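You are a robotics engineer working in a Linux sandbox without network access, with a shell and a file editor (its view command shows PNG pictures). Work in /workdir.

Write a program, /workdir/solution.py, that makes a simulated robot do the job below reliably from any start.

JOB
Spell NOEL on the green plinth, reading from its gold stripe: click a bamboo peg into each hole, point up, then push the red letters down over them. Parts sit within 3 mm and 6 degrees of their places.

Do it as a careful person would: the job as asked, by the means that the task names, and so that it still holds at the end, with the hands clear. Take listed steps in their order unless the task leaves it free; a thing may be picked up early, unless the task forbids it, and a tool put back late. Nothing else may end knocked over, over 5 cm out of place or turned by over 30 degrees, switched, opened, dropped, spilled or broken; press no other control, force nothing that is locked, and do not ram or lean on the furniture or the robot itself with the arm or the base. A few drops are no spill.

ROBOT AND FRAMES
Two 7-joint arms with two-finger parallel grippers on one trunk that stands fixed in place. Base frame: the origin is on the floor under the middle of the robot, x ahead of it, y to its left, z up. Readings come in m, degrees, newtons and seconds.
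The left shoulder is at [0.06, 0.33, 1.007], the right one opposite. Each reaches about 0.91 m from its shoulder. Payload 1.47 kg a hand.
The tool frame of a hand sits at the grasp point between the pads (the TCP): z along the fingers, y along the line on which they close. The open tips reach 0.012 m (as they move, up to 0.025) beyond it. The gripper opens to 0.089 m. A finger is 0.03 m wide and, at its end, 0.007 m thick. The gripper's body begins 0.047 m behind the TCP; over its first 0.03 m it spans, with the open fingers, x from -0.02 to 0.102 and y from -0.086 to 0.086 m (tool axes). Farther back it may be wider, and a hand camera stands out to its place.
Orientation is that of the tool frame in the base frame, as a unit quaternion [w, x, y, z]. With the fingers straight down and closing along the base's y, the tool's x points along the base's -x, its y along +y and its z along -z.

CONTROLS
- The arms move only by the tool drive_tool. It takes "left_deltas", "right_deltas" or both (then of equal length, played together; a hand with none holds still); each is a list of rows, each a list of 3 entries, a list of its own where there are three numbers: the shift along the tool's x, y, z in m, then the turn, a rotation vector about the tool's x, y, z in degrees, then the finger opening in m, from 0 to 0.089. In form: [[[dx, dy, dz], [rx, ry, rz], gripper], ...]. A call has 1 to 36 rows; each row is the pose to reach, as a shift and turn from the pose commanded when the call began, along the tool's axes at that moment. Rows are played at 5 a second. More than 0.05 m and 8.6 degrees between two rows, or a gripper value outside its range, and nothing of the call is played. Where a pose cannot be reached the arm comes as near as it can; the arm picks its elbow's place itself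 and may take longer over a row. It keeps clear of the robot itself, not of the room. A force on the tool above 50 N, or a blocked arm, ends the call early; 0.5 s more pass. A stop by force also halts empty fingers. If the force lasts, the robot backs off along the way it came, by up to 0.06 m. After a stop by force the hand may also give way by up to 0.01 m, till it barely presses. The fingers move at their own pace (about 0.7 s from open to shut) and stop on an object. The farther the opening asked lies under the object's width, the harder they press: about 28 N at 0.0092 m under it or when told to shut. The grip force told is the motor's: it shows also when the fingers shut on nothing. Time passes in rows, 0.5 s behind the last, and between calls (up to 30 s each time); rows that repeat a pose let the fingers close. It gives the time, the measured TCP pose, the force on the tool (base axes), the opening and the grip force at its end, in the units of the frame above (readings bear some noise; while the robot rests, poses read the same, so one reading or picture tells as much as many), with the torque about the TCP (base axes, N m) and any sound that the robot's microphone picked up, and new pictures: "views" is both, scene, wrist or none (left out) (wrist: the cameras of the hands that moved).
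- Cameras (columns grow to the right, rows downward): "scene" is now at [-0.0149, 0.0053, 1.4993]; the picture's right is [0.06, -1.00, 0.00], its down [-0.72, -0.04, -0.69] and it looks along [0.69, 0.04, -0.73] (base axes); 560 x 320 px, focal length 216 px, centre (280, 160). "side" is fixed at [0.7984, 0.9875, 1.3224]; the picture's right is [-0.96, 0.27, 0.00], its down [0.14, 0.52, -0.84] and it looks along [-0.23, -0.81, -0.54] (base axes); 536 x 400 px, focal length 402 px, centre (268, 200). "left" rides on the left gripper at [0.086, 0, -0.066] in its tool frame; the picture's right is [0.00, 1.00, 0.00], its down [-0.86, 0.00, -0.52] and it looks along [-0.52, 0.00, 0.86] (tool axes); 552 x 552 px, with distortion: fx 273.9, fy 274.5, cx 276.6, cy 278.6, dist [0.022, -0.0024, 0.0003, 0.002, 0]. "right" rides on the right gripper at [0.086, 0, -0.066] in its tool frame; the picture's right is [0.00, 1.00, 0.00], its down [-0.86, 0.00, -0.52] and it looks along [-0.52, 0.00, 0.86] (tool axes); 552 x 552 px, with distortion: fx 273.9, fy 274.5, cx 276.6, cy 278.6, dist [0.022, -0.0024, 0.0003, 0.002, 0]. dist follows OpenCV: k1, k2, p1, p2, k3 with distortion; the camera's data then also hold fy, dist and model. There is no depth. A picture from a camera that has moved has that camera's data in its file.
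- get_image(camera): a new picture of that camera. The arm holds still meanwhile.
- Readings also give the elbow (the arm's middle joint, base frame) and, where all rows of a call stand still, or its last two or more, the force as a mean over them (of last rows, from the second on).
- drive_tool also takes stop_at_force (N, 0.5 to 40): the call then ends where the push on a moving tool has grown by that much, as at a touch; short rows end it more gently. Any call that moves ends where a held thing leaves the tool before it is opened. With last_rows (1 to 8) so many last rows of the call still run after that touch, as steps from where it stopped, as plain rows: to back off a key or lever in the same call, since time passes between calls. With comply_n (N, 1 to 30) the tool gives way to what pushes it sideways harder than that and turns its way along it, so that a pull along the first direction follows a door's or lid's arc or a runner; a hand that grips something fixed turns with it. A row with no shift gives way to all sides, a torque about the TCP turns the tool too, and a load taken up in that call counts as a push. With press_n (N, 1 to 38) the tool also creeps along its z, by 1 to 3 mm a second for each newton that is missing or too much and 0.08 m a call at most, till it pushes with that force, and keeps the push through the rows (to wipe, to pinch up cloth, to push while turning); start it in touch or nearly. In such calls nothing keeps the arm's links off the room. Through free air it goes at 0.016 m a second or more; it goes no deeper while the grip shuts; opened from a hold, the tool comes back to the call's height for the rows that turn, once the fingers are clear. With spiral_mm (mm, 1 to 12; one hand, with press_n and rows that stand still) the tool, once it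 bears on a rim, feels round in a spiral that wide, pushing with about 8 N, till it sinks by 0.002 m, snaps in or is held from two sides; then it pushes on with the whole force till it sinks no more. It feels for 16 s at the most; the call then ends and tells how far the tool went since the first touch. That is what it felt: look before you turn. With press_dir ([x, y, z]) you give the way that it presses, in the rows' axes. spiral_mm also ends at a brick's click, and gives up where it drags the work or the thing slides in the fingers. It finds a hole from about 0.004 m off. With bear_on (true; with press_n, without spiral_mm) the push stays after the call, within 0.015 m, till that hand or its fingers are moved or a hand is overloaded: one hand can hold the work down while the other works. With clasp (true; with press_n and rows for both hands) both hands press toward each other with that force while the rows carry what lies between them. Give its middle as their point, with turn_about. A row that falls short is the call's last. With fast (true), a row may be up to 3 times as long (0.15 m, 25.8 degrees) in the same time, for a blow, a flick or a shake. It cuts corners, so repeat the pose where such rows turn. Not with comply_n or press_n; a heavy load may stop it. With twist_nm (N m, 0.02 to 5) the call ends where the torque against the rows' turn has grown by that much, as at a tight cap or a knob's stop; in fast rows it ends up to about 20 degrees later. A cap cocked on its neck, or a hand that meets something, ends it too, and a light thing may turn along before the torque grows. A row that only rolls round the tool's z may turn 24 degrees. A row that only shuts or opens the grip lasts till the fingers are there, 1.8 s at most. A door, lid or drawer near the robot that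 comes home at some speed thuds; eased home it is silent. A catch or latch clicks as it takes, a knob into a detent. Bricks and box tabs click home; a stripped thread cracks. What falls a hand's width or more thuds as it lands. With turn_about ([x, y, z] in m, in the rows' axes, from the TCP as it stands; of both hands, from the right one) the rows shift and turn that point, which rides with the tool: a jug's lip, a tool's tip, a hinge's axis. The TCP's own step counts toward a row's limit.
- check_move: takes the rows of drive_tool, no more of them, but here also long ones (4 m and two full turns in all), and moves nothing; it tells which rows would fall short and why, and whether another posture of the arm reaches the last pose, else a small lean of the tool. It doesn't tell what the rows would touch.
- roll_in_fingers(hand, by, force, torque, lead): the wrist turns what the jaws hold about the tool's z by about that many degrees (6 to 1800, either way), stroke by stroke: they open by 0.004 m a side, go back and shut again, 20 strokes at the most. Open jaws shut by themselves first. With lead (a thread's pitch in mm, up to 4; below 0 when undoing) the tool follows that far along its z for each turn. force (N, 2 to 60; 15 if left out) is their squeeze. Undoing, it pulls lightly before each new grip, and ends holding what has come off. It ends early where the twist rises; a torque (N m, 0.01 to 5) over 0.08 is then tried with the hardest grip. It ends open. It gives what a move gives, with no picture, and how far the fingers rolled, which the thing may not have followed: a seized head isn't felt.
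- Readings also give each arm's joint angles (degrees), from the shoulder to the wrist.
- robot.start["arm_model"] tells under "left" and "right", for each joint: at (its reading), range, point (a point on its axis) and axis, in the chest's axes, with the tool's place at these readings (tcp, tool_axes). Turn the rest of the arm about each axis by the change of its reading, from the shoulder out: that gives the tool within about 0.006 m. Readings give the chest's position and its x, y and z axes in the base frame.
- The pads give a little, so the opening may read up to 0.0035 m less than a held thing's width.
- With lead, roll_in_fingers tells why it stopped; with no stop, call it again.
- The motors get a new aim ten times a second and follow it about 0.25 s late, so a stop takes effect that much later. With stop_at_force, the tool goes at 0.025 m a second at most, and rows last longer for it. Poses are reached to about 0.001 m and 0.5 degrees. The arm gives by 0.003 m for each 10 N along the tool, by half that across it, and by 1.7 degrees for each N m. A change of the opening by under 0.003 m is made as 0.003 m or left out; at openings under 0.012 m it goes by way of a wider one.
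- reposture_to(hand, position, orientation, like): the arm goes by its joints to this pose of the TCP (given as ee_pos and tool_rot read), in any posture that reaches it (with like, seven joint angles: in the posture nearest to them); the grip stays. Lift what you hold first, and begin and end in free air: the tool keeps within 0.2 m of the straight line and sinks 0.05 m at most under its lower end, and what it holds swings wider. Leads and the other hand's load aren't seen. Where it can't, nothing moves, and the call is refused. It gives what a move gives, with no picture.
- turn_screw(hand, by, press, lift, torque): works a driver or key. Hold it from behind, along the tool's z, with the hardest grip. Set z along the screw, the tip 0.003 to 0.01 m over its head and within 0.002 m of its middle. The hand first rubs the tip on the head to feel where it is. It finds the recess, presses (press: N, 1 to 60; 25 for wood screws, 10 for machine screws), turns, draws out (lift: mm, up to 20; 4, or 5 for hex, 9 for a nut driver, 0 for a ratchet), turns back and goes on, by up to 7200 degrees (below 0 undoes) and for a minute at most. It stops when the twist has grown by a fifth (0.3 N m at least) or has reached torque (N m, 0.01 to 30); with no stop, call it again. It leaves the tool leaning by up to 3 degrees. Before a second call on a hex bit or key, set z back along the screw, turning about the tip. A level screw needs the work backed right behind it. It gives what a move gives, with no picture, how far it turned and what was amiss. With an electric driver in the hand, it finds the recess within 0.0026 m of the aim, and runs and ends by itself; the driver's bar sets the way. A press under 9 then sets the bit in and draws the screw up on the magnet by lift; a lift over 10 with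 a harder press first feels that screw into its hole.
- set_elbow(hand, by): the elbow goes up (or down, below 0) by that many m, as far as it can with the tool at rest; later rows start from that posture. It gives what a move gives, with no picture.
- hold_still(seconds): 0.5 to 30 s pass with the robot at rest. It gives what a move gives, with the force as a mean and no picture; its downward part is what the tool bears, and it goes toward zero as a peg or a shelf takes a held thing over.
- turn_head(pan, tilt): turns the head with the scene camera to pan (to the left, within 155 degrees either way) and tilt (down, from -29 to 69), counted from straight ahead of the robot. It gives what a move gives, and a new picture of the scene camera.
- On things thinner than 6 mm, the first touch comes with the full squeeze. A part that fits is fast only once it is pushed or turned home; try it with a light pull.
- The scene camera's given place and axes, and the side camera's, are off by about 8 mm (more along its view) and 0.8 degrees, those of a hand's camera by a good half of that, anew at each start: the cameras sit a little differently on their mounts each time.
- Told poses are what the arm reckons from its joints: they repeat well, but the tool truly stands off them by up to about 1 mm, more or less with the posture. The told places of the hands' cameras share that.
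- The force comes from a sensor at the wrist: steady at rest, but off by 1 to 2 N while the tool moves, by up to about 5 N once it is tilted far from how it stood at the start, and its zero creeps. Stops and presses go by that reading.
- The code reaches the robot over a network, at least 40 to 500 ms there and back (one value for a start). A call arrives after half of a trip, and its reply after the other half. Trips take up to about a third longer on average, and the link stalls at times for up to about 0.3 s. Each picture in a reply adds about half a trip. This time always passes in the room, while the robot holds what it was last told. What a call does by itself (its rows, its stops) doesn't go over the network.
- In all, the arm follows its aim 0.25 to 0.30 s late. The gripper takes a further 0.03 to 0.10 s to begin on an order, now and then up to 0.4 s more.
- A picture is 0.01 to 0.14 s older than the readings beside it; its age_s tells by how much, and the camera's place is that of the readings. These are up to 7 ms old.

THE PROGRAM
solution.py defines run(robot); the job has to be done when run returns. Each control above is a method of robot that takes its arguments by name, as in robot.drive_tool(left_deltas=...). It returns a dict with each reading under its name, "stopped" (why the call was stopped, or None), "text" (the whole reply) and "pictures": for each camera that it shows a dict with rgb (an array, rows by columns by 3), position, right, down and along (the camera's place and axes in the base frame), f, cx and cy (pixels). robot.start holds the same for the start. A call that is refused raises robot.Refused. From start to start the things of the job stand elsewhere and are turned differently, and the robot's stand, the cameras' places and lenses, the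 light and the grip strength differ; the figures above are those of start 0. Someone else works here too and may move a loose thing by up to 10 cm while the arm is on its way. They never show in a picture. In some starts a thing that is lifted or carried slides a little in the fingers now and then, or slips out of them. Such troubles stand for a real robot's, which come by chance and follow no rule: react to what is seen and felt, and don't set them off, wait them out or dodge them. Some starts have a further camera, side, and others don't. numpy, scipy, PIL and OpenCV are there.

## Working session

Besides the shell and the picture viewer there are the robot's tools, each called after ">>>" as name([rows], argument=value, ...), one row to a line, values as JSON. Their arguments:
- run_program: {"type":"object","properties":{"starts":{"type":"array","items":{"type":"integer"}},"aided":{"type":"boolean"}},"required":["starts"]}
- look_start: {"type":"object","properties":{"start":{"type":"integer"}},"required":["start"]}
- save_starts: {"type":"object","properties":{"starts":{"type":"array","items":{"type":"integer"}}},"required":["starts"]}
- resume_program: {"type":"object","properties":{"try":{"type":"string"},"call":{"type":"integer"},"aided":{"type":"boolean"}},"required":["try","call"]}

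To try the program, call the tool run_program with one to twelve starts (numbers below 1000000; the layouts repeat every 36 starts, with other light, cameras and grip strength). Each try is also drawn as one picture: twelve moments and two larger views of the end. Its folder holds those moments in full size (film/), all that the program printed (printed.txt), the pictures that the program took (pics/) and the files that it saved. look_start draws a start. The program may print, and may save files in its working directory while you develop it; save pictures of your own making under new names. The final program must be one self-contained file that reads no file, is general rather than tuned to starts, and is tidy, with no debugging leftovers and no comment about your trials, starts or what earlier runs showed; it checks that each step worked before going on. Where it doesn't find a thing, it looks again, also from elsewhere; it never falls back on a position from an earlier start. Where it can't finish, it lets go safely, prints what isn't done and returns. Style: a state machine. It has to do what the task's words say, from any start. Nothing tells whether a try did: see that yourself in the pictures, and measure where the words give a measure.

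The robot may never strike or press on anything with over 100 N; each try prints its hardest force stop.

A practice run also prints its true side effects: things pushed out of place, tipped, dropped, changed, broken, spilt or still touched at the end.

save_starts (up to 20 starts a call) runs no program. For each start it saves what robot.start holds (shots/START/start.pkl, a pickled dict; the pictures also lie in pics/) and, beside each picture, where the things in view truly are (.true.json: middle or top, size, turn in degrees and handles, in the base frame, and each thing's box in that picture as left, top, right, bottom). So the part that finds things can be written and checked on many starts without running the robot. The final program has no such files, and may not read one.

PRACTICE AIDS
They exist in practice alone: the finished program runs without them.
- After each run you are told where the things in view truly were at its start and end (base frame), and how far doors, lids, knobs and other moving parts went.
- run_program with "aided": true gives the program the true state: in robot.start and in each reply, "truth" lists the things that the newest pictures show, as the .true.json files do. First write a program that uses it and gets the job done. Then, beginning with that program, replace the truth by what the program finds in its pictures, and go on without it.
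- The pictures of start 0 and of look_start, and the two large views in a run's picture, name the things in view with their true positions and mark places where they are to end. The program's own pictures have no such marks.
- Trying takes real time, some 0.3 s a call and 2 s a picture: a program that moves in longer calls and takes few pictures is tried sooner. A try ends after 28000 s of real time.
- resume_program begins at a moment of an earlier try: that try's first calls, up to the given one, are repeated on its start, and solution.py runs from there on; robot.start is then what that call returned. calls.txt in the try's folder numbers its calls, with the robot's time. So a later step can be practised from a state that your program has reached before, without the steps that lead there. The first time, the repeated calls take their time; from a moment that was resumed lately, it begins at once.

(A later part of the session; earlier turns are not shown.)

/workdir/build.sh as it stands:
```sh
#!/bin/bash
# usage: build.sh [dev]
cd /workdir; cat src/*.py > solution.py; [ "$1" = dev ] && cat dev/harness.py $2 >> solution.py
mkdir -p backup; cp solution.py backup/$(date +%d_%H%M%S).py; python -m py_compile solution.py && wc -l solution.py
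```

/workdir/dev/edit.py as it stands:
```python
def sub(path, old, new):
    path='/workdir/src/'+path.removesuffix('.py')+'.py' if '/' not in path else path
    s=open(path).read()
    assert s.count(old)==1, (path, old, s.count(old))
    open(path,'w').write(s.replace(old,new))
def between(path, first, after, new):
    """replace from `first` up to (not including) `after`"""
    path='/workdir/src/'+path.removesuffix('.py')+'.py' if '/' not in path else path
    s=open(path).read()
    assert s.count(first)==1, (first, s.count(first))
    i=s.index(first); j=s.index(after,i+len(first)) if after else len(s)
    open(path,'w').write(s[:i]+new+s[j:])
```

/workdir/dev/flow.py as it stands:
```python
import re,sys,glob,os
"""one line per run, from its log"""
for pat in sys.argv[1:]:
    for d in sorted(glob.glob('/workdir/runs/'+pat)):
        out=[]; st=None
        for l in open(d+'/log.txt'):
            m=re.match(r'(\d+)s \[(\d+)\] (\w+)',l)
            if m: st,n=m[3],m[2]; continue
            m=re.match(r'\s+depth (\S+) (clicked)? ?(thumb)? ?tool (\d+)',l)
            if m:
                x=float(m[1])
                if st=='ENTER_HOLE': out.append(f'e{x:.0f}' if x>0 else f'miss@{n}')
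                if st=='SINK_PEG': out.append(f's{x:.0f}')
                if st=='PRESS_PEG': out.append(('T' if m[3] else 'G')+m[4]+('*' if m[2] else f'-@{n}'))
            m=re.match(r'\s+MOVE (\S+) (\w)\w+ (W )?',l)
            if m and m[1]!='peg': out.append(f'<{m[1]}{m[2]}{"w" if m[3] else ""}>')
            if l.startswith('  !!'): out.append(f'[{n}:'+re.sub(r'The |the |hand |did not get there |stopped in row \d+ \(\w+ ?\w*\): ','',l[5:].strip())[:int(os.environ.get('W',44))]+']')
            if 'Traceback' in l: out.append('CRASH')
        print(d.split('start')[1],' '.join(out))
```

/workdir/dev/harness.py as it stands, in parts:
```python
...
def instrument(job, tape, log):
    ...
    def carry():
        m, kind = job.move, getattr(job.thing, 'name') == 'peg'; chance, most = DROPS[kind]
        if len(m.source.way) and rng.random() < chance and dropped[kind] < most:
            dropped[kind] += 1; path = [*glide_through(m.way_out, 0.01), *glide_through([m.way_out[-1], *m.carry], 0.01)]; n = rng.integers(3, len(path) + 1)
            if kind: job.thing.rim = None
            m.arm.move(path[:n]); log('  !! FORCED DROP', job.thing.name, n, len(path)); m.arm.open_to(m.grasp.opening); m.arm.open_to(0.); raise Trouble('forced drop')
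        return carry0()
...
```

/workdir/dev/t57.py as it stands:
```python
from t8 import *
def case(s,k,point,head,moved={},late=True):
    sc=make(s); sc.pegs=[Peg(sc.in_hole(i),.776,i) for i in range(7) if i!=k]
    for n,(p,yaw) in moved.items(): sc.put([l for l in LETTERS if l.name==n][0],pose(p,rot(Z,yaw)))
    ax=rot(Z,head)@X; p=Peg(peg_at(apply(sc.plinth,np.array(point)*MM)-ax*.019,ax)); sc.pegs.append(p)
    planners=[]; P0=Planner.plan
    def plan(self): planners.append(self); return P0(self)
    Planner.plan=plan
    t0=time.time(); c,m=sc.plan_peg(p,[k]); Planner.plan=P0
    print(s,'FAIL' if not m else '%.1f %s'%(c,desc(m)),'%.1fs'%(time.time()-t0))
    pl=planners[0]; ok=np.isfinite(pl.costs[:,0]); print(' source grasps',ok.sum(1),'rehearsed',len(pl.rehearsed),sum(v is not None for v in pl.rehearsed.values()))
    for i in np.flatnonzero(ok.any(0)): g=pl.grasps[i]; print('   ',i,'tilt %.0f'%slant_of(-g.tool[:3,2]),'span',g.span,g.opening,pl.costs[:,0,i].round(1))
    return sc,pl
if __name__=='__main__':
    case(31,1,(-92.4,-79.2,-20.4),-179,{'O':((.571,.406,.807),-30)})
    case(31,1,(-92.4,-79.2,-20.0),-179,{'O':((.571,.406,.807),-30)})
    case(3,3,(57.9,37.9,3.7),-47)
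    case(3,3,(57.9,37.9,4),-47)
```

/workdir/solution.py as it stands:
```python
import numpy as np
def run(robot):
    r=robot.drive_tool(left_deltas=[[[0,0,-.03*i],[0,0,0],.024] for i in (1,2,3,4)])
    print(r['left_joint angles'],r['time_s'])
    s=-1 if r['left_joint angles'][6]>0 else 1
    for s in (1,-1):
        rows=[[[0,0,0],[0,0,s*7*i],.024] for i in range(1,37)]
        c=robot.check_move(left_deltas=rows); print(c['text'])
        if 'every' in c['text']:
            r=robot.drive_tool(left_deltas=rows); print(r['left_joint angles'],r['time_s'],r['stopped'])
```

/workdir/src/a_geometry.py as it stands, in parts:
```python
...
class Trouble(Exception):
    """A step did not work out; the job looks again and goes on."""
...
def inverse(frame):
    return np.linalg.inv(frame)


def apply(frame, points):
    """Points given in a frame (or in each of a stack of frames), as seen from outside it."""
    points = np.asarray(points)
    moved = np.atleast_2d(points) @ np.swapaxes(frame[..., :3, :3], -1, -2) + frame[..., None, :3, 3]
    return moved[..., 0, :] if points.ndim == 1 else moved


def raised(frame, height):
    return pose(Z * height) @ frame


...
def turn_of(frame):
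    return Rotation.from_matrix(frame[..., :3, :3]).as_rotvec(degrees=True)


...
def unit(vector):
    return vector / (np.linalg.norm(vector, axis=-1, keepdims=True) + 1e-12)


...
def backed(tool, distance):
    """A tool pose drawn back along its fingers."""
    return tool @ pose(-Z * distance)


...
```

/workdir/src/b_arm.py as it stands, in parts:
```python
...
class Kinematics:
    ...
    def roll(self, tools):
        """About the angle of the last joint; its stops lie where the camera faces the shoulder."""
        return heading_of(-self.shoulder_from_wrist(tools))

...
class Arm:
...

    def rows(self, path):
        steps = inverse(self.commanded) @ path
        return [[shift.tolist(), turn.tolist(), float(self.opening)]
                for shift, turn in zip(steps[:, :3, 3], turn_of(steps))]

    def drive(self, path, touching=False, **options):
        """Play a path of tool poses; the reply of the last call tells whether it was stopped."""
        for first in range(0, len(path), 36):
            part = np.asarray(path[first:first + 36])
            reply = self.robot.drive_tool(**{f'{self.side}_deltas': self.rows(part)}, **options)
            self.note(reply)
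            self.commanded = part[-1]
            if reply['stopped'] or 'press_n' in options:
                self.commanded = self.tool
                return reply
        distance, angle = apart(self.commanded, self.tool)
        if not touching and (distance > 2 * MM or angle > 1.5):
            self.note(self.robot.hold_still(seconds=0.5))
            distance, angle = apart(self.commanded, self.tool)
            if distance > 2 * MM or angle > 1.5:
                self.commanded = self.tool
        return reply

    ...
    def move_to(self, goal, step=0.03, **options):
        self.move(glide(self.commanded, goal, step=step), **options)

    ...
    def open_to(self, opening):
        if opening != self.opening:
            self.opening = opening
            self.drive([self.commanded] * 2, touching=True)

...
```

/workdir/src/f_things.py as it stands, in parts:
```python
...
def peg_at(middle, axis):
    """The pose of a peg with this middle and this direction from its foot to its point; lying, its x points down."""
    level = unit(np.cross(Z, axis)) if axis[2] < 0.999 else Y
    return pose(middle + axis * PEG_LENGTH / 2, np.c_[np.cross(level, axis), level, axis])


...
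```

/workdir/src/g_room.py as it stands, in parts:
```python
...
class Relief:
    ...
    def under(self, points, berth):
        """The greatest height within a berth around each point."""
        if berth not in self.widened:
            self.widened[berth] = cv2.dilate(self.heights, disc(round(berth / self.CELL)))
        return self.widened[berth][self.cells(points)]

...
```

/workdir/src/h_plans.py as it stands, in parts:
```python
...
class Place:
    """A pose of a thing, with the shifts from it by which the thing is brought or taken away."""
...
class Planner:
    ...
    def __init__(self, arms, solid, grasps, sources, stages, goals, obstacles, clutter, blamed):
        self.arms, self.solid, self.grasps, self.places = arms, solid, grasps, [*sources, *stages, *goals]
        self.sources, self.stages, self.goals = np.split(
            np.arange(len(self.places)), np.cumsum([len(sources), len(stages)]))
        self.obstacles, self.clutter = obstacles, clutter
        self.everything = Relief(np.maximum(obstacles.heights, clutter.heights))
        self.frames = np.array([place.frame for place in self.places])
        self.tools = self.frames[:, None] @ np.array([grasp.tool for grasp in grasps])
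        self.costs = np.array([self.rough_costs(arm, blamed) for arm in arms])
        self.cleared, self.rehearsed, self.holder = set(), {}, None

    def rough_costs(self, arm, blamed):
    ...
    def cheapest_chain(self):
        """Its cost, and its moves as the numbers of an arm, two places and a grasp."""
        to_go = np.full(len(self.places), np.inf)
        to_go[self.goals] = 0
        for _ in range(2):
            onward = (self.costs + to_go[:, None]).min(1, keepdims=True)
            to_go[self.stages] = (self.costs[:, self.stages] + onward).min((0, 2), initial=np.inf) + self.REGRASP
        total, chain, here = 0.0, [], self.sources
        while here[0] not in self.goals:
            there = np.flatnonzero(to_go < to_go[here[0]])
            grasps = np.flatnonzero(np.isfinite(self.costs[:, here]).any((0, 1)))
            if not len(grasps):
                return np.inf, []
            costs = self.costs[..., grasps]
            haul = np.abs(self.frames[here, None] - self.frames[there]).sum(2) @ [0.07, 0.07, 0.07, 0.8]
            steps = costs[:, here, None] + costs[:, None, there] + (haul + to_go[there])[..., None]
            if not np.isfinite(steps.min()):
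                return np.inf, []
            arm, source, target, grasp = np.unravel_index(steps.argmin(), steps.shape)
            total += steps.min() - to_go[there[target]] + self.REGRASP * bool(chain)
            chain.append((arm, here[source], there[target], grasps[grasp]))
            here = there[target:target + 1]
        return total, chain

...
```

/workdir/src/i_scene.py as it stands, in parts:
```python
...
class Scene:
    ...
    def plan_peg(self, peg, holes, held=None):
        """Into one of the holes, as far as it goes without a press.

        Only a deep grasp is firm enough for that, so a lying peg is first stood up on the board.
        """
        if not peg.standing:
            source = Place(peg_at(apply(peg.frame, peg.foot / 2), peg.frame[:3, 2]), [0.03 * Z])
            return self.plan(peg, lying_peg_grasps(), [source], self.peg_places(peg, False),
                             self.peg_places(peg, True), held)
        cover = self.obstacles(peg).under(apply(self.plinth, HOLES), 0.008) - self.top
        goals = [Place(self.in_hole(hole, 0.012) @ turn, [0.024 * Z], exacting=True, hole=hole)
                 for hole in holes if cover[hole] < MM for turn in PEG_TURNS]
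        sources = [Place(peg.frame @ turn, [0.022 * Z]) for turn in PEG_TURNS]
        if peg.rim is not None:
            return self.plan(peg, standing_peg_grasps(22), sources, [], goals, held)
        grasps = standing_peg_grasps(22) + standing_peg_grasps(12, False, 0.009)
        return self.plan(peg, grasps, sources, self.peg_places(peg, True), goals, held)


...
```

>>> resume_program(try="026_start3", call=143)

```text
start 3: the program ran to its end; ended at 254 s after 4 calls; force stops 0; side effects: none; picture: runs/028_start3/film.png
truly, at the start (base frame, m): tall letter n middle [0.54, -0.29, 0.807], turned -107.0 degrees; tall letter o middle [0.686, 0.391, 0.807], turned -52.0 degrees; tall letter e middle [0.647, -0.29, 0.807], turned -50.0 degrees; tall letter l middle [0.586, 0.301, 0.807], turned -95.0 degrees; bamboo peg middle [0.525, 0.15, 0.771], turned -90.0 degrees; bamboo peg middle [0.525, 0.11, 0.771], turned -90.0 degrees; bamboo peg middle [0.525, 0.07, 0.771], turned -90.0 degrees; bamboo peg middle [0.525, 0.03, 0.771], turned -90.0 degrees; bamboo peg middle [0.525, -0.01, 0.771], turned -90.0 degrees; bamboo peg middle [0.525, -0.05, 0.771], turned -90.0 degrees; bamboo peg middle [0.525, -0.09, 0.771], turned -90.0 degrees; sign kit board middle [0.585, 0.03, 0.752], turned -90.0 degrees; sign plinth middle [0.645, 0.03, 0.764], turned -90.0 degrees
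truly, at the end (base frame, m): tall letter n middle [0.54, -0.29, 0.807], turned -107.0 degrees; tall letter o middle [0.686, 0.391, 0.807], turned -52.0 degrees; tall letter e middle [0.647, -0.29, 0.807], turned -50.0 degrees; tall letter l middle [0.586, 0.301, 0.807], turned -95.0 degrees; bamboo peg middle [0.646, 0.177, 0.776], turned -87.0 degrees; bamboo peg middle [0.646, 0.127, 0.776], turned -90.0 degrees; bamboo peg middle [0.646, 0.07, 0.776], turned -88.0 degrees; bamboo peg middle [0.67, -0.013, 0.78], turned -135.0 degrees; bamboo peg middle [0.525, -0.01, 0.771], turned -90.0 degrees; bamboo peg middle [0.525, -0.05, 0.771], turned -90.0 degrees; bamboo peg middle [0.525, -0.09, 0.771], turned -90.0 degrees; sign kit board middle [0.585, 0.03, 0.752], turned -90.0 degrees; sign plinth middle [0.646, 0.029, 0.764], turned -90.0 degrees; ballpoint pen middle [0.823, -0.063, 0.744], turned -180.0 degrees; foam letter b middle [0.833, 0.006, 0.761], turned 171.0 degrees; full stop template middle [0.833, -0.112, 0.74], turned -90.0 degrees
[38.0, -5.0, 3.2, 138.3, -34.2, 22.9, -124.6] 246.3
left hand would fall short: row 12, 13, 14, 15, 16, 17, 18, 19, 20, 21, 22, 23, 24, 25, 26, 27, 28, 29, 30, 31, 32, 33, 34, 35, 36 (row 12: joint 7 at its end (1 is at the shoulder); short by 0.0 m and 6.0 degrees; another posture of the arm reaches the last pose)
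every row is in reach
[19.9, -5.3, 21.1, 138.5, -30.8, 21.9, 124.6] 254.4 None
```

```bash
cd /workdir/dev && cat > p.py <<'EOF'
from edit import *
between('b_arm', "    def rows(self, path):", "    def drive", '''    def rows(self, path):
        """The rows for a path; their rotation vectors grow on past half a turn."""
        steps, rows, turned = inverse(self.commanded) @ path, [], 0 * Z
        for shift, turn in zip(steps[:, :3, 3], turn_of(steps)):
            ways = np.array([turn, turn - 360 * unit(turn)])
            turned = ways[np.linalg.norm(ways - turned, axis=1).argmin()]
            rows.append([shift.tolist(), turned.tolist(), float(self.opening)])
        return rows

''')
sub('h_plans', """        self.cleared, self.rehearsed, self.holder = set(), {}, None
""", """        self.rolls = np.array([arm.model.roll(self.tools) for arm in arms]) / 400
        self.cleared, self.rehearsed, self.holder = set(), {}, None
""")
sub('h_plans', """            costs = self.costs[..., grasps]
""", """            costs, rolls = self.costs[..., grasps], self.rolls[..., grasps]
""")
sub('h_plans', """            if not np.isfinite(steps.min()):""", """            steps += np.abs(rolls[:, here, None] - rolls[:, None, there])
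            if not np.isfinite(steps.min()):""")
sub('h_plans', "haul = np.abs(self.frames[here, None] - self.frames[there]).sum(2) @ [0.07, 0.07, 0.07, 0.8]", "haul = np.abs(self.frames[here, None] - self.frames[there]).sum(2) @ [0.03, 0.03, 0.03, 0.8]")
between('i_scene', "            source = Place(peg_at(apply(peg.frame, peg.foot / 2)", "            return self.plan(peg, lying", """            middle, axis = apply(peg.frame, peg.foot / 2), peg.frame[:3, 2]
            if abs(axis[2]) < 0.08:
                middle[2], axis = max(middle[2], self.kit.under(middle, 0) + PEG_RADIUS), unit(axis * [1, 1, 0])
            source = Place(peg_at(middle, axis), [0.03 * Z])
""")
sub('/workdir/dev/harness.py', "m.arm.open_to(m.grasp.opening); m.arm.open_to(0.); raise Trouble('forced drop')", "m.arm.open_to(min(m.grasp.opening + .03, .089)); m.arm.robot.hold_still(seconds=.5); m.arm.move_to(raised(m.arm.commanded, .045)) if kind else m.arm.move_to(backed(m.arm.commanded, .1)); m.arm.open_to(0.); raise Trouble('forced drop')")
EOF
python3 p.py && cd .. && python3 dev/t57.py | grep -v "^    " ; timeout 500 python3 dev/t8.py '[0,1,5,11,21,22,24,31,33,34,35]'
```

```text
31 3.4 lW:40/-149>50/-86 1.7s
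 source grasps [62 36] rehearsed 1 1
31 3.4 lW:40/-149>50/-86 1.7s
 source grasps [62 36] rehearsed 1 1
3 9.0 lW:15/-19>15/-89 9.0s
 source grasps [39 43] rehearsed 2 2
3 9.0 lW:15/-19>15/-89 9.0s
 source grasps [39 43] rehearsed 2 2
0 pegs 0.3s 0.6l 0.3l 0.3l 0.3l 0.5l 1.0l FAIL | 0 6.2s N1.9^0 O1.9^0 E7.4r:14/-13>75/-102* E2.9^5 L9.7lW:0/-94>0/-97* L7.3lW:44/-110>45/-93* L3.1^0
1 pegs 0.3s 0.6l 0.3l 0.4l 0.8l 1.2l 0.6r 0.3r | 1 2.3s O2.0^0 E2.9^0 N4.5rW:0/-81>0/-102* N2.2^0 L5.6lW:0/-125>0/-54* L3.3^0
5 pegs 0.3s 0.6l 0.3l 0.4l 0.4l 0.8l 0.9r 0.4r | 5 3.7s O1.5^0 N4.3rW:0/-96>0/-17* N1.6^0 L5.8l:0/126>0/93* L3.4^0 E7.7rW:30/60>59/90* E3.4^0
11 pegs 0.6s 0.5l 0.3l 0.6l 1.5l 4.1l:0/29>0/-19 4.2r:0/-62>0/-115 0.4r | 11 3.3s O0.7^0 E1.9^0 N4.0rW:15/38>15/-31* N1.1^0 L4.4lW:15/53>15/39* L1.5^0
21 pegs 0.4s 1.0l 1.0l 0.9l 1.1l 2.9l 3.3r:15/-27>14/-4 3.1r:15/-23>14/-1 | 21 4.0s O4.7l:30/79>30/-83^5 N6.5rW:0/-12>0/48* N4.2l:30/15>30/-87^5 E9.4r:15/74>15/87* E6.8r:29/74>31/-100^10 L8.3l:0/-78>0/-115* L6.1r:45/-153>45/-91^5
22 pegs 0.3s 0.5l 0.3l 0.3l 0.3l 0.6l 0.3l 0.3l | 22 1.6s L1.4^0 E1.5^0 N3.4^0 O10.6lW:15/-7>15/90* O4.6lW:44/69>45/72* O1.0^0
24 pegs 0.5s 0.7l 0.5l 2.4l 1.3l 1.4l 0.6l 0.9r | 24 1.7s O1.3^0 L1.9^0 E4.7r:45/139>45/-103^5 N5.0rW:15/-141>15/39* N1.9^0
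31 pegs 0.5s 1.1l 3.1l:0/32>0/28 3.1l:0/-7>0/-11 0.6l 0.8l 0.5l 0.5l | 31 1.3s O0.7^0 E1.6^0 L3.4^0 N3.9* N1.5^0
33 pegs 0.6s 3.9l:0/-164>0/-139 1.7l 0.5l 0.3l 0.7l 0.3l 0.3l | 33 1.0s O0.6^0 E1.5^0 N1.6^0 L1.8^0
34 pegs 0.5s 0.5l 0.3l 0.4l 1.1l 4.9l:42/46>42/-82 3.1r:15/0>14/-10 FAIL | 34 2.3s O1.7^0 N2.4^0 L5.7l:15/15>15/11* L2.5^0 E5.9l:15/-51>14/-63* E3.5^5
35 pegs 0.3s 0.5l 0.3l 0.3l 0.3l 0.6l 0.3l 0.3l | 35 4.8s E1.4^0 N1.7^0 L2.5^0 O7.0lW:0/-103>0/-87* O4.5lW:44/-106>45/-92* O1.0^0
```

```bash
cd /workdir/dev && cat > p.py <<'EOF'
from edit import *
sub('i_scene', """                middle[2], axis = max(middle[2], self.kit.under(middle, 0) + PEG_RADIUS), unit(axis * [1, 1, 0])
""", """                middle[2] += np.clip(self.kit.under(middle, 0) + PEG_RADIUS - middle[2], 0, 2 * MM)
                axis = unit(axis * [1, 1, 0])
""")
EOF
python3 p.py && cd .. && ./build.sh dev
```

```text
2500 solution.py
```

>>> run_program(starts=[0,5,10,12,13,21,22,25,26,32,34,35], aided=true)

```text
start 0: the program ran to its end; ended at 638 s after 378 calls; force stops 0; side effects: none; picture: runs/029_start0/film.png
truly, at the start (base frame, m): tall letter n middle [0.651, -0.025, 0.807], turned 6.0 degrees; tall letter o middle [0.586, 0.346, 0.807], turned 178.0 degrees; tall letter e middle [0.642, -0.332, 0.775], turned -15.0 degrees; tall letter l middle [0.658, 0.57, 0.755], turned -164.0 degrees; bamboo peg middle [0.625, 0.25, 0.771], turned -90.0 degrees; bamboo peg middle [0.625, 0.21, 0.771], turned -90.0 degrees; bamboo peg middle [0.625, 0.17, 0.771], turned -90.0 degrees; bamboo peg middle [0.625, 0.13, 0.771], turned -90.0 degrees; bamboo peg middle [0.625, 0.09, 0.771], turned -90.0 degrees; bamboo peg middle [0.625, 0.05, 0.771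], turned -90.0 degrees; bamboo peg middle [0.625, 0.01, 0.771], turned -90.0 degrees; sign kit board middle [0.685, 0.13, 0.752], turned -90.0 degrees
truly, at the end (base frame, m): tall letter n middle [0.744, 0.252, 0.831], turned -90.0 degrees; tall letter o middle [0.744, 0.171, 0.831], turned 90.0 degrees; tall letter e middle [0.745, 0.088, 0.831], turned -90.0 degrees; tall letter l middle [0.744, 0.006, 0.831], turned -90.0 degrees; bamboo peg middle [0.744, 0.277, 0.776], turned -89.0 degrees; bamboo peg middle [0.744, 0.227, 0.776], turned -89.0 degrees; bamboo peg middle [0.744, 0.17, 0.776], turned -90.0 degrees
truly, parts that move: second pink pin box lid turns from 0 (shut) to 95 (open) degrees: -0 at the start, -0 to -0 on the way, -0 at the end; first yellow pin box lid turns from 0 (shut) to 95 (open) degrees: -0 at the start, -0 to -0 on the way, -0 at the end
t=638 calls=378 NOEL stands on its pegs.

start 5: the program ran to its end; ended at 763 s after 414 calls; force stops 0; side effects: none; picture: runs/029_start5/film.png
truly, at the start (base frame, m): tall letter n middle [0.601, -0.258, 0.807], turned -179.0 degrees; tall letter o middle [0.774, 0.372, 0.807], turned 129.0 degrees; tall letter e middle [0.638, -0.364, 0.755], turned 155.0 degrees; tall letter l middle [0.691, 0.316, 0.807], turned 124.0 degrees; bamboo peg middle [0.625, 0.2, 0.771], turned -90.0 degrees; bamboo peg middle [0.625, 0.16, 0.771], turned -90.0 degrees; bamboo peg middle [0.625, 0.12, 0.771], turned -90.0 degrees; bamboo peg middle [0.625, 0.08, 0.771], turned -90.0 degrees; bamboo peg middle [0.625, 0.04, 0.771], turned -90.0 degrees; bamboo peg middle [0.625, 0.0, 0.771], turned -90.0 degrees; bamboo peg middle [0.625, -0.04, 0.771], turned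 -90.0 degrees; sign kit board middle [0.685, 0.08, 0.752], turned -90.0 degrees; sign plinth middle [0.745, 0.08, 0.764], turned -90.0 degrees
truly, at the end (base frame, m): tall letter n middle [0.744, 0.202, 0.831], turned -90.0 degrees; tall letter o middle [0.744, 0.121, 0.831], turned 90.0 degrees; tall letter e middle [0.744, 0.039, 0.831], turned -90.0 degrees; tall letter l middle [0.744, -0.043, 0.831], turned -90.0 degrees; bamboo peg middle [0.744, 0.227, 0.776], turned -75.0 degrees; bamboo peg middle [0.744, 0.177, 0.776], turned -90.0 degrees; bamboo peg middle [0.744, 0.121, 0.776], turned -89.0 degrees; bamboo peg middle [0.744, 0.059, 0.776], turned -88.0 degrees; bamboo peg middle [0.744, 0.027, 0.776], turned -73.0 degrees; bamboo peg middle [0.744, -0.021, 0.776], turned -93.0 degrees; bamboo peg middle [0.744, -0.062, 0.776], turned -107.0 degrees
t=762 calls=414 The E is not where it was. | The N has slid in the fingers. | NOEL stands on its pegs.

start 10: the program ran to its end; ended at 632 s after 399 calls; force stops 0; side effects: none; picture: runs/029_start10/film.png
truly, at the start (base frame, m): tall letter n middle [0.783, -0.035, 0.756], turned 92.0 degrees; tall letter o middle [0.764, 0.412, 0.756], turned -68.0 degrees; tall letter e middle [0.55, -0.058, 0.807], turned 60.0 degrees; tall letter l middle [0.536, 0.42, 0.807], turned -88.0 degrees; bamboo peg middle [0.525, 0.25, 0.771], turned -90.0 degrees; bamboo peg middle [0.525, 0.21, 0.771], turned -90.0 degrees; bamboo peg middle [0.525, 0.17, 0.771], turned -90.0 degrees; bamboo peg middle [0.525, 0.13, 0.771], turned -90.0 degrees; bamboo peg middle [0.525, 0.09, 0.771], turned -90.0 degrees; bamboo peg middle [0.525, 0.05, 0.771], turned -90.0 degrees;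 bamboo peg middle [0.525, 0.01, 0.771], turned -90.0 degrees
truly, at the end (base frame, m): tall letter n middle [0.645, 0.253, 0.831], turned -90.0 degrees; tall letter o middle [0.645, 0.172, 0.831], turned -90.0 degrees; tall letter e middle [0.645, 0.089, 0.831], turned -90.0 degrees; tall letter l middle [0.645, 0.008, 0.831], turned -90.0 degrees; bamboo peg middle [0.645, 0.278, 0.776], turned -87.0 degrees; bamboo peg middle [0.645, 0.228, 0.776], turned -86.0 degrees; bamboo peg middle [0.645, 0.172, 0.776], turned -88.0 degrees; bamboo peg middle [0.645, 0.109, 0.776], turned -88.0 degrees; bamboo peg middle [0.645, 0.077, 0.776], turned -89.0 degrees; bamboo peg middle [0.645, 0.029, 0.776], turned -89.0 degrees; bamboo peg middle [0.645, -0.012, 0.776], turned -88.0 degrees
truly, parts that move: second yellow pin box lid turns from 0 (shut) to 95 (open) degrees: -0 at the start, -0 to -0 on the way, -0 at the end
t=632 calls=399 NOEL stands on its pegs.

start 12: the program ran to its end; ended at 649 s after 384 calls; force stops 0; side effects: none; picture: runs/029_start12/film.png
truly, at the start (base frame, m): tall letter n middle [0.614, -0.189, 0.807], turned -74.0 degrees; tall letter o middle [0.529, 0.145, 0.807], turned 76.0 degrees; tall letter e middle [0.747, -0.412, 0.755], turned -150.0 degrees; tall letter l middle [0.731, 0.308, 0.807], turned 95.0 degrees; bamboo peg middle [0.575, 0.15, 0.771], turned -90.0 degrees; bamboo peg middle [0.575, 0.11, 0.771], turned -90.0 degrees; bamboo peg middle [0.575, 0.07, 0.771], turned -90.0 degrees; bamboo peg middle [0.575, 0.03, 0.771], turned -90.0 degrees; bamboo peg middle [0.575, -0.01, 0.771], turned -90.0 degrees; bamboo peg middle [0.575, -0.05, 0.771], turned -90.0 degrees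; bamboo peg middle [0.575, -0.09, 0.771], turned -90.0 degrees; sign kit board middle [0.635, 0.03, 0.752], turned -90.0 degrees; sign plinth middle [0.695, 0.03, 0.764], turned -90.0 degrees
truly, at the end (base frame, m): tall letter n middle [0.695, 0.152, 0.831], turned -90.0 degrees; tall letter o middle [0.695, 0.07, 0.831], turned 90.0 degrees; tall letter e middle [0.695, -0.011, 0.831], turned -90.0 degrees; tall letter l middle [0.695, -0.094, 0.831], turned -90.0 degrees; bamboo peg middle [0.695, 0.177, 0.776], turned -149.0 degrees; bamboo peg middle [0.695, 0.127, 0.776], turned -133.0 degrees; bamboo peg middle [0.695, 0.07, 0.776], turned -104.0 degrees; bamboo peg middle [0.695, 0.008, 0.777], turned -88.0 degrees; bamboo peg middle [0.695, -0.024, 0.777], turned -72.0 degrees; bamboo peg middle [0.695, -0.072, 0.776], turned -75.0 degrees; bamboo peg middle [0.695, -0.113, 0.776], turned -92.0 degrees
truly, parts that move: second pink pin box lid turns from 0 (shut) to 95 (open) degrees: -0 at the start, -0 to -0 on the way, -0 at the end
t=649 calls=384 The E has slid in the fingers. | NOEL stands on its pegs.

start 13: the program ran to its end; ended at 884 s after 488 calls; force stops 0; side effects: none; picture: runs/029_start13/film.png
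truly, at the start (base frame, m): tall letter n middle [0.685, -0.255, 0.755], turned 179.0 degrees; tall letter o middle [0.472, 0.297, 0.807], turned -74.0 degrees; tall letter e middle [0.581, -0.274, 0.775], turned 165.0 degrees; tall letter l middle [0.548, 0.414, 0.807], turned -23.0 degrees; bamboo peg middle [0.525, 0.3, 0.771], turned -90.0 degrees; bamboo peg middle [0.525, 0.26, 0.771], turned -90.0 degrees; bamboo peg middle [0.525, 0.22, 0.771], turned -90.0 degrees; bamboo peg middle [0.525, 0.18, 0.771], turned -90.0 degrees; bamboo peg middle [0.525, 0.14, 0.771], turned -90.0 degrees; bamboo peg middle [0.525, 0.1, 0.771], turned -90.0 degrees; bamboo peg middle [0.525, 0.06, 0.771], turned -90.0 degrees; sign kit board middle [0.585, 0.18, 0.752], turned -90.0 degrees; sign plinth middle [0.645, 0.18, 0.764], turned -90.0 degrees
truly, at the end (base frame, m): tall letter n middle [0.645, 0.302, 0.831], turned -90.0 degrees; tall letter o middle [0.645, 0.22, 0.831], turned -90.0 degrees; tall letter e middle [0.645, 0.138, 0.831], turned -90.0 degrees; tall letter l middle [0.645, 0.056, 0.831], turned -90.0 degrees; bamboo peg middle [0.645, 0.327, 0.776], turned -90.0 degrees; bamboo peg middle [0.645, 0.277, 0.776], turned -88.0 degrees; bamboo peg middle [0.645, 0.037, 0.776], turned -88.0 degrees; bamboo peg middle [0.645, 0.22, 0.776], turned -83.0 degrees; bamboo peg middle [0.645, 0.158, 0.776], turned -90.0 degrees; bamboo peg middle [0.645, 0.126, 0.777], turned -88.0 degrees; bamboo peg middle [0.645, 0.078, 0.776], turned -89.0 degrees
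t=884 calls=488 The peg has slid far in the fingers. | CARRY: the right hand did not get there (stopped in row 6 (right hand): the held thing left the tool; the comm | The N does not go down over its pegs. | NOEL stands on its pegs.

start 21: the program ran to its end; ended at 1821 s after 907 calls; force stops 0; side effects: none; picture: runs/029_start21/film.png
truly, at the start (base frame, m): tall letter n middle [0.705, -0.284, 0.807], turned -98.0 degrees; tall letter o middle [0.641, 0.247, 0.807], turned 56.0 degrees; tall letter e middle [0.721, -0.096, 0.807], turned 89.0 degrees; tall letter l middle [0.712, 0.309, 0.807], turned -79.0 degrees; bamboo peg middle [0.675, 0.15, 0.771], turned -90.0 degrees; bamboo peg middle [0.675, 0.11, 0.771], turned -90.0 degrees; bamboo peg middle [0.675, 0.07, 0.771], turned -90.0 degrees; bamboo peg middle [0.675, 0.03, 0.771], turned -90.0 degrees; bamboo peg middle [0.675, -0.01, 0.771], turned -90.0 degrees; bamboo peg middle [0.675, -0.05, 0.771], turned -90.0 degrees; bamboo peg middle [0.675, -0.09, 0.771], turned -90.0 degrees; sign kit board middle [0.735, 0.03, 0.752], turned -90.0 degrees
truly, at the end (base frame, m): tall letter n middle [0.796, 0.141, 0.832], turned -90.0 degrees; tall letter o middle [0.795, 0.059, 0.834], turned -79.0 degrees; tall letter e middle [0.672, -0.253, 0.807], turned -90.0 degrees; tall letter l middle [0.795, -0.105, 0.838], turned -90.0 degrees; bamboo peg middle [0.796, 0.165, 0.777], turned -120.0 degrees; bamboo peg middle [0.796, 0.115, 0.778], turned -90.0 degrees; bamboo peg middle [0.795, 0.058, 0.78], turned -89.0 degrees; bamboo peg middle [0.795, -0.004, 0.781], turned -89.0 degrees; bamboo peg middle [0.795, -0.036, 0.782], turned -163.0 degrees; bamboo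 peg middle [0.795, -0.084, 0.783], turned -91.0 degrees; bamboo peg middle [0.795, -0.125, 0.784], turned -136.0 degrees
t=1821 calls=907 The N does not go down over its pegs. | The N does not go down over its pegs. | The E does not go down over its pegs. | The E does not go down over its pegs. | The E has slid in the fingers. | The peg is not where it was. | The peg is not where it was. | Not done: no peg is clicked into hole 4; no peg is clicked into hole 5; the E is not on its pegs.

start 22: the program ran to its end; ended at 648 s after 387 calls; force stops 0; side effects: none; picture: runs/029_start22/film.png
truly, at the start (base frame, m): tall letter n middle [0.705, -0.118, 0.807], turned -150.0 degrees; tall letter o middle [0.836, 0.331, 0.756], turned 84.0 degrees; tall letter e middle [0.61, -0.202, 0.807], turned -99.0 degrees; tall letter l middle [0.537, 0.436, 0.807], turned -99.0 degrees; bamboo peg middle [0.575, 0.25, 0.771], turned -90.0 degrees; bamboo peg middle [0.575, 0.21, 0.771], turned -90.0 degrees; bamboo peg middle [0.575, 0.17, 0.771], turned -90.0 degrees; bamboo peg middle [0.575, 0.13, 0.771], turned -90.0 degrees; bamboo peg middle [0.575, 0.09, 0.771], turned -90.0 degrees; bamboo peg middle [0.575, 0.05, 0.771], turned -90.0 degrees; bamboo peg middle [0.575, 0.01, 0.771], turned -90.0 degrees; sign kit board middle [0.635, 0.13, 0.752], turned -90.0 degrees; sign plinth middle [0.695, 0.13, 0.764], turned -90.0 degrees
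truly, at the end (base frame, m): tall letter n middle [0.696, 0.253, 0.831], turned -90.0 degrees; tall letter o middle [0.697, 0.172, 0.831], turned 90.0 degrees; tall letter e middle [0.697, 0.09, 0.831], turned -90.0 degrees; tall letter l middle [0.697, 0.008, 0.831], turned -90.0 degrees; bamboo peg middle [0.696, 0.278, 0.776], turned -90.0 degrees; bamboo peg middle [0.696, 0.228, 0.776], turned -88.0 degrees; bamboo peg middle [0.696, 0.171, 0.776], turned -90.0 degrees; bamboo peg middle [0.696, 0.109, 0.776], turned -88.0 degrees; bamboo peg middle [0.696, 0.077, 0.776], turned -89.0 degrees; bamboo peg middle [0.696, 0.029, 0.776], turned -89.0 degrees; bamboo peg middle [0.696, -0.012, 0.776], turned -88.0 degrees
t=648 calls=387 The O has slid in the fingers. | The O has slid in the fingers. | NOEL stands on its pegs.

start 25: the program ran to its end; ended at 2377 s after 1311 calls; force stops 0; side effects: none; picture: runs/029_start25/film.png
truly, at the start (base frame, m): tall letter n middle [0.619, -0.145, 0.807], turned 4.0 degrees; tall letter o middle [0.52, 0.576, 0.775], turned -94.0 degrees; tall letter e middle [0.647, -0.312, 0.755], turned -14.0 degrees; tall letter l middle [0.558, 0.402, 0.807], turned 88.0 degrees; bamboo peg middle [0.525, 0.25, 0.771], turned -90.0 degrees; bamboo peg middle [0.525, 0.21, 0.771], turned -90.0 degrees; bamboo peg middle [0.525, 0.17, 0.771], turned -90.0 degrees; bamboo peg middle [0.525, 0.13, 0.771], turned -90.0 degrees; bamboo peg middle [0.525, 0.09, 0.771], turned -90.0 degrees; bamboo peg middle [0.525, 0.05, 0.771], turned -90.0 degrees; bamboo peg middle [0.525, 0.01, 0.771], turned -90.0 degrees; sign kit board middle [0.585, 0.13, 0.752], turned -90.0 degrees; sign plinth middle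 [0.645, 0.13, 0.764], turned -90.0 degrees; foam number three middle [0.858, -0.155, 0.762], turned 114.0 degrees
truly, at the end (base frame, m): tall letter n middle [0.645, 0.252, 0.831], turned -90.0 degrees; tall letter o middle [0.645, 0.171, 0.831], turned 90.0 degrees; tall letter e middle [0.521, -0.15, 0.807], turned 59.0 degrees; tall letter l middle [0.645, 0.006, 0.831], turned -90.0 degrees; bamboo peg middle [0.645, 0.278, 0.776], turned -90.0 degrees; bamboo peg middle [0.645, 0.228, 0.776], turned -89.0 degrees; bamboo peg middle [0.645, 0.171, 0.776], turned -90.0 degrees; bamboo peg middle [0.645, 0.109, 0.776], turned -118.0 degrees; bamboo peg middle [0.645, 0.077, 0.776], turned -91.0 degrees; bamboo peg middle [0.645, 0.029, 0.776], turned -89.0 degrees; bamboo peg middle [0.645, -0.012, 0.776], turned -89.0 degrees
t=2377 calls=1311 The O has been moved. | The O has been moved. | The O has been moved. | The O has been moved. | The O has been moved. | The O has been moved. | The O has been moved. | Not done: the E is not on its pegs.

start 26: the program ran to its end; ended at 678 s after 393 calls; force stops 0; side effects: none; picture: runs/029_start26/film.png
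truly, at the start (base frame, m): tall letter n middle [0.602, -0.14, 0.807], turned -13.0 degrees; tall letter o middle [0.831, 0.288, 0.756], turned -96.0 degrees; tall letter e middle [0.737, -0.243, 0.807], turned -33.0 degrees; tall letter l middle [0.597, 0.4, 0.807], turned 50.0 degrees; bamboo peg middle [0.575, 0.15, 0.771], turned -90.0 degrees; bamboo peg middle [0.575, 0.11, 0.771], turned -90.0 degrees; bamboo peg middle [0.575, 0.07, 0.771], turned -90.0 degrees; bamboo peg middle [0.575, 0.03, 0.771], turned -90.0 degrees; bamboo peg middle [0.575, -0.01, 0.771], turned -90.0 degrees; bamboo peg middle [0.575, -0.05, 0.771], turned -90.0 degrees; bamboo peg middle [0.575, -0.09, 0.771], turned -90.0 degrees; sign kit board middle [0.635, 0.03, 0.752], turned -90.0 degrees; sign plinth middle [0.695, 0.03, 0.764], turned -90.0 degrees
truly, at the end (base frame, m): tall letter n middle [0.695, 0.154, 0.831], turned -90.0 degrees; tall letter o middle [0.695, 0.072, 0.831], turned -90.0 degrees; tall letter e middle [0.695, -0.01, 0.831], turned -90.0 degrees; tall letter l middle [0.695, -0.092, 0.831], turned -90.0 degrees; bamboo peg middle [0.695, 0.179, 0.777], turned -88.0 degrees; bamboo peg middle [0.695, 0.129, 0.777], turned -90.0 degrees; bamboo peg middle [0.695, 0.072, 0.776], turned -86.0 degrees; bamboo peg middle [0.695, 0.01, 0.776], turned -89.0 degrees; bamboo peg middle [0.695, -0.022, 0.776], turned -87.0 degrees; bamboo peg middle [0.695, -0.07, 0.776], turned -77.0 degrees; bamboo peg middle [0.695, -0.111, 0.776], turned -110.0 degrees
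truly, parts that move: second pink pin box lid turns from 0 (shut) to 95 (open) degrees: -0 at the start, -0 to -0 on the way, -0 at the end
t=678 calls=393 NOEL stands on its pegs.

start 32: the program ran to its end; ended at 666 s after 410 calls; force stops 0; side effects: none; picture: runs/029_start32/film.png
truly, at the start (base frame, m): tall letter n middle [0.63, -0.103, 0.807], turned 95.0 degrees; tall letter o middle [0.629, 0.436, 0.755], turned -1.0 degrees; tall letter e middle [0.736, -0.38, 0.807], turned 57.0 degrees; tall letter l middle [0.545, 0.258, 0.807], turned 155.0 degrees; bamboo peg middle [0.575, 0.1, 0.771], turned -90.0 degrees; bamboo peg middle [0.575, 0.06, 0.771], turned -90.0 degrees; bamboo peg middle [0.575, 0.02, 0.771], turned -90.0 degrees; bamboo peg middle [0.575, -0.02, 0.771], turned -90.0 degrees; bamboo peg middle [0.575, -0.06, 0.771], turned -90.0 degrees; bamboo peg middle [0.575, -0.1, 0.771], turned -90.0 degrees; bamboo peg middle [0.575, -0.14, 0.771], turned -90.0 degrees
truly, at the end (base frame, m): tall letter n middle [0.694, 0.102, 0.831], turned -90.0 degrees; tall letter o middle [0.695, 0.02, 0.831], turned -90.0 degrees; tall letter e middle [0.694, -0.062, 0.831], turned -90.0 degrees; tall letter l middle [0.694, -0.144, 0.831], turned -90.0 degrees; bamboo peg middle [0.695, 0.02, 0.777], turned -89.0 degrees; bamboo peg middle [0.695, -0.042, 0.776], turned -90.0 degrees; bamboo peg middle [0.695, -0.122, 0.777], turned -105.0 degrees; bamboo peg middle [0.695, -0.163, 0.777], turned -62.0 degrees
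truly, parts that move: second pink pin box lid turns from 0 (shut) to 95 (open) degrees: -0 at the start, -0 to -0 on the way, -0 at the end; first yellow pin box lid turns from 0 (shut) to 95 (open) degrees: -0 at the start, -0 to -0 on the way, -0 at the end; first pink pin box lid turns from 0 (shut) to 95 (open) degrees: -0 at the start, -0 to -0 on the way, -0 at the end; second yellow pin box lid turns from 0 (shut) to 95 (open) degrees: -0 at the start, -0 to -0 on the way, -0 at the end
t=666 calls=410 NOEL stands on its pegs.

start 34: the program ran to its end; ended at 2134 s after 1276 calls; force stops 0; side effects: none; picture: runs/029_start34/film.png
truly, at the start (base frame, m): tall letter n middle [0.578, -0.07, 0.807], turned 71.0 degrees; tall letter o middle [0.586, 0.383, 0.807], turned 125.0 degrees; tall letter e middle [0.673, 0.008, 0.807], turned 105.0 degrees; tall letter l middle [0.679, 0.373, 0.807], turned -162.0 degrees; bamboo peg middle [0.625, 0.2, 0.771], turned -90.0 degrees; bamboo peg middle [0.625, 0.16, 0.771], turned -90.0 degrees; bamboo peg middle [0.625, 0.12, 0.771], turned -90.0 degrees; bamboo peg middle [0.625, 0.08, 0.771], turned -90.0 degrees; bamboo peg middle [0.625, 0.04, 0.771], turned -90.0 degrees; bamboo peg middle [0.625, 0.0, 0.771], turned -90.0 degrees; bamboo peg middle [0.625, -0.04, 0.771], turned -90.0 degrees; sign kit board middle [0.685, 0.08, 0.752], turned -90.0 degrees; sign plinth middle [0.745, 0.08, 0.764], turned -90.0 degrees
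truly, at the end (base frame, m): tall letter n middle [0.747, 0.206, 0.839], turned -90.0 degrees; tall letter o middle [0.748, 0.124, 0.837], turned 93.0 degrees; tall letter e middle [0.748, 0.042, 0.835], turned -90.0 degrees; tall letter l middle [0.749, -0.04, 0.833], turned -89.0 degrees; bamboo peg middle [0.747, 0.063, 0.781], turned -79.0 degrees; bamboo peg middle [0.745, 0.232, 0.787], turned -79.0 degrees; bamboo peg middle [0.745, 0.182, 0.784], turned -82.0 degrees; bamboo peg middle [0.746, 0.125, 0.783], turned -63.0 degrees; bamboo peg middle [0.747, 0.031, 0.78], turned -88.0 degrees; bamboo peg middle [0.747, -0.017, 0.779], turned 46.0 degrees; bamboo peg middle [0.747, -0.058, 0.778], turned -81.0 degrees
truly, parts that move: second pink pin box lid turns from 0 (shut) to 95 (open) degrees: -0 at the start, -0 to -0 on the way, -0 at the end; first yellow pin box lid turns from 0 (shut) to 95 (open) degrees: -0 at the start, -0 to -0 on the way, -0 at the end; first pink pin box lid turns from 0 (shut) to 95 (open) degrees: -0 at the start, -0 to -0 on the way, -0 at the end
t=2134 calls=1276 GRIP: the fingers shut to 33 mm | The L has been moved. | GRIP: the fingers shut to 32 mm | The E has been moved. | The O has been moved. | The E cannot be found. | The N has slid in the fingers. | Not done: the N is not on its pegs; the O is not on its pegs; the E is not on its pegs; the L is not on its pe

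start 35: the program ran to its end; ended at 617 s after 372 calls; force stops 0; side effects: none; picture: runs/029_start35/film.png
truly, at the start (base frame, m): tall letter n middle [0.536, -0.232, 0.807], turned 127.0 degrees; tall letter o middle [0.578, 0.477, 0.755], turned -178.0 degrees; tall letter e middle [0.655, -0.282, 0.807], turned -12.0 degrees; tall letter l middle [0.521, 0.328, 0.807], turned 151.0 degrees; bamboo peg middle [0.525, 0.15, 0.771], turned -90.0 degrees; bamboo peg middle [0.525, 0.11, 0.771], turned -90.0 degrees; bamboo peg middle [0.525, 0.07, 0.771], turned -90.0 degrees; bamboo peg middle [0.525, 0.03, 0.771], turned -90.0 degrees; bamboo peg middle [0.525, -0.01, 0.771], turned -90.0 degrees; bamboo peg middle [0.525, -0.05, 0.771], turned -90.0 degrees; bamboo peg middle [0.525, -0.09, 0.771], turned -90.0 degrees; sign kit board middle [0.585, 0.03, 0.752], turned -90.0 degrees; sign plinth middle [0.645, 0.03, 0.764], turned -90.0 degrees
truly, at the end (base frame, m): tall letter n middle [0.644, 0.153, 0.831], turned -91.0 degrees; tall letter o middle [0.644, 0.071, 0.831], turned 90.0 degrees; tall letter e middle [0.644, -0.011, 0.831], turned -90.0 degrees; tall letter l middle [0.644, -0.093, 0.831], turned -90.0 degrees; bamboo peg middle [0.644, 0.178, 0.776], turned -88.0 degrees; bamboo peg middle [0.644, 0.128, 0.776], turned -89.0 degrees; bamboo peg middle [0.644, 0.071, 0.776], turned -89.0 degrees; bamboo peg middle [0.644, 0.009, 0.777], turned -92.0 degrees; bamboo peg middle [0.644, -0.023, 0.777], turned -85.0 degrees; bamboo peg middle [0.644, -0.071, 0.776], turned -89.0 degrees; bamboo peg middle [0.644, -0.112, 0.776], turned -91.0 degrees
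truly, parts that move: second pink pin box lid turns from 0 (shut) to 95 (open) degrees: -0 at the start, -0 to -0 on the way, -0 at the end
t=617 calls=372 The O is not where it was. | NOEL stands on its pegs.
```

```bash
cd /workdir; W=30 python3 dev/flow.py '029_*' | cut -c1-1500
```

```text
0 e9 s9 T0* e7 s12 T0* e6 s12 T8* e5 s11 T8* e11 s11 T8* e11 s11 T16* <Nlw> e6 s11 T16* <Ol> <Nl> <Er> <Llw> <Llw> <Lr> [375:NOEL stands on its pegs.]
10 e12 s12 T1* e6 s11 T1* e5 s12 T0* e12 s12 T0* e5 s12 T0* e12 s12 T1* e12 s12 T1* <Ll> <El> <Olw> <Olw> <Ol> <Nrw> <Nrw> <Nl> [397:NOEL stands on its pegs.]
12 e9 s13 T0* e8 s13 T0* e6 s12 T0* e6 s10 T8* e6 s12 T8* e5 s12 T0* e12 s12 T0* <Ol> <Nl> <Ll> <Erw> [324:E has slid in fingers.] <Erw> <Erw> <Er> [382:NOEL stands on its pegs.]
13 e12 s12 T1* e6 s12 T0* [112:peg has slid far in fingers.] e13 s13 T0* miss@168 e6 s12 T0* e11 s11 T1* e11 s11 T0* e6 s12 T0* <Ol> <Ll> <Er> <Er> <Nrw> [380:CARRY: right (held thing left ] <Nrw> <Nrw> <Nl> [444:N does not go down over its pe] <Nl> [486:NOEL stands on its pegs.]
21 e13 s13 T16* e11 s11 T16* e13 s13 T16* e12 s12 s14 G31-@159 s13 G31* e11 s11 s13 G43-@198 s18 G43* miss@229 miss@238 miss@246 miss@253 [260:peg does not go into its hole.] miss@260 miss@285 miss@292 miss@300 miss@309 [317:peg does not go into its hole.] miss@317 e11 s11 T16* <Er> e6 s11 T16* <Ol> <Nr> <Nl> [475:N does not go down over its pe] <Nl> [498:N does not go down over its pe] <Nl> <Nl> [552:N does not go down over its pe] <Nl> [579:N does not go down over its pe] <Nl> <Nl> <Llw> <Lr> <Er> <Er> <Er> [737:E does not go down over its pe] <Er> [749:E does not go down over its pe] [749:E has slid in fingers.] <Er> [777:peg is not where it was.] [777:peg is not where it was.] <Er> [904:Not done: no peg is clicked in]
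22 e12 s12 T0* e6 s12 T0* e10 s10 T0* e6 s11 T0* e6 s12 T0* e5 s12 T8* e12 s12 T8* <Ll> <El> <Nl> <Olw> <Olw> [326:O has slid in fingers.] <Olw> <Ol> [346:O has slid in fingers.] <Ol> <Ol> [384:NOEL stands on its pegs.]
25 e9 s12 T1* e5 s12 T1* e12 s12 T1* e5 s12 T0* e11 s11 T0* e5 s12 T0* e12 s12 T0* [254:E has been moved.] <Ll> <Nl> [301:N has slid in fingers.] <Nl> <Ol> <Ol> [344:O has slid in fingers.] <Ol> [349:O does not go down over its pe] <Ol> <Erw> [384:N has been moved.] <El> [405:O has been moved.] <El> [428:O has been moved.] <El> [450:O has been moved.] <El> [472:O has been moved.] <El> [494:O has been moved.] <El> [516:O has been moved.] <El> [538:O has been moved.] <El> [560:O has been moved.] <El> [582:O has been moved.] <El> [604:O has been moved.] <El> [626:O has been moved.] <El> [648:O has been moved.] <El> [670:O has been moved.] <El> [692:O has been moved.] <El> [714:O has been moved.] <El> [736:O has been moved.] <El> [758:O has been moved.] <El> [780:O has been moved.] <El> [802:O has been moved.] <El> [825:O has been moved.] <El> [847:O has been moved.] <El> [869:O has been moved.] <El> [891:O has been moved.] <El> [913:O has been moved.] <El> [935:O has been moved.] <El> [957:O has been moved.] <El> [979:O has been moved.] <El> [1001:O has been moved.] <El> [1023:O has been moved.] <El> [1045:O has been moved.] <El> [1067:O has been moved.] <El> [1089:O has been moved.] <El> [1111:O has been moved.] <El> [1133:O has been moved.] <El> [1155:O has been moved.] <El> [1177:O has been moved.] <El> [1199:O has been moved.] <El> [1221:O has been moved.] <El> [1243:O has been moved.] <El> [1265:O has been moved.] <El> [1287:O has been moved.] <El> [1309:Not done: E is not 
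26 e11 s11 T1* e11 s11 T0* e6 s12 T0* e9 s9 T8* e5 s12 T8* e5 s12 T0* miss@203 e6 s12 T0* <Nl> <Ll> <Er> <Olw> <Olw> <Ol> [389:NOEL stands on its pegs.]
32 e5 s12 T0* e6 s14 T0* e13 s13 T8* e6 s12 T0* e5 s12 T0* e5 s10 T0* e12 s12 T0* <Er> <Nl> <Llw> <Lr> <Lr> <Olw> <Ol> [407:NOEL stands on its pegs.]
34 [39:CARRY: left (held thing left t] [57:CARRY: left (held thing left t] e6 s11 T0* e6 s12 T8* e7 s12 T8* e11 s11 T8* miss@193 e6 s10 T8* <Nrw> e6 s11 T8* <Er> e5 s10 T8* <Ol> <Nrw> <Nl> <Llw> <Lr> <Er> <Er> <Er> <El> [516:N has been moved.] [516:O has been moved.] <Nl> [546:GRIP: fingers shut to 33 mm] <Nl> [558:L has been moved.] <Nl> [576:GRIP: fingers shut to 32 mm] <Nl> <Nl> [612:E has been moved.] [612:O has been moved.] [737:E cannot be found.] <Nl> <Nl> <Nl> <Nl> <Nl> <Nl> <Nl> <Nl> <Nl> <Nl> <Nl> <Nl> <Nl> <Nl> <Nl> <Nl> [1056:N has slid in fingers.] <Nl> <Nl> <Nl> <Nl> <Nl> <Nl> <Nl> <Nl> <Nl> <Nl> <Nl> <Nl> [1270:Not done: N is not on its pegs]
35 e12 s12 T0* e13 s13 T0* e13 s13 T0* e13 s13 T0* e5 s12 T0* e13 s13 T0* e5 s12 T0* <Er> <Nl> <Ll> <Olw> <Olw> <Ol> <Ol> [359:O is not where it was.] [370:NOEL stands on its pegs.]
5 [33:E is not where it was.] e6 s12 T0* e11 s11 T8* e6 s12 T8* e12 s12 T8* e13 s13 T17* e5 s12 T16* e12 s12 T8* <Ol> <Nrw> <Nl> [298:N has slid in fingers.] <Nl> <Ll> <Ll> <Erw> <Erw> <Er> [412:NOEL stands on its pegs.]
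```

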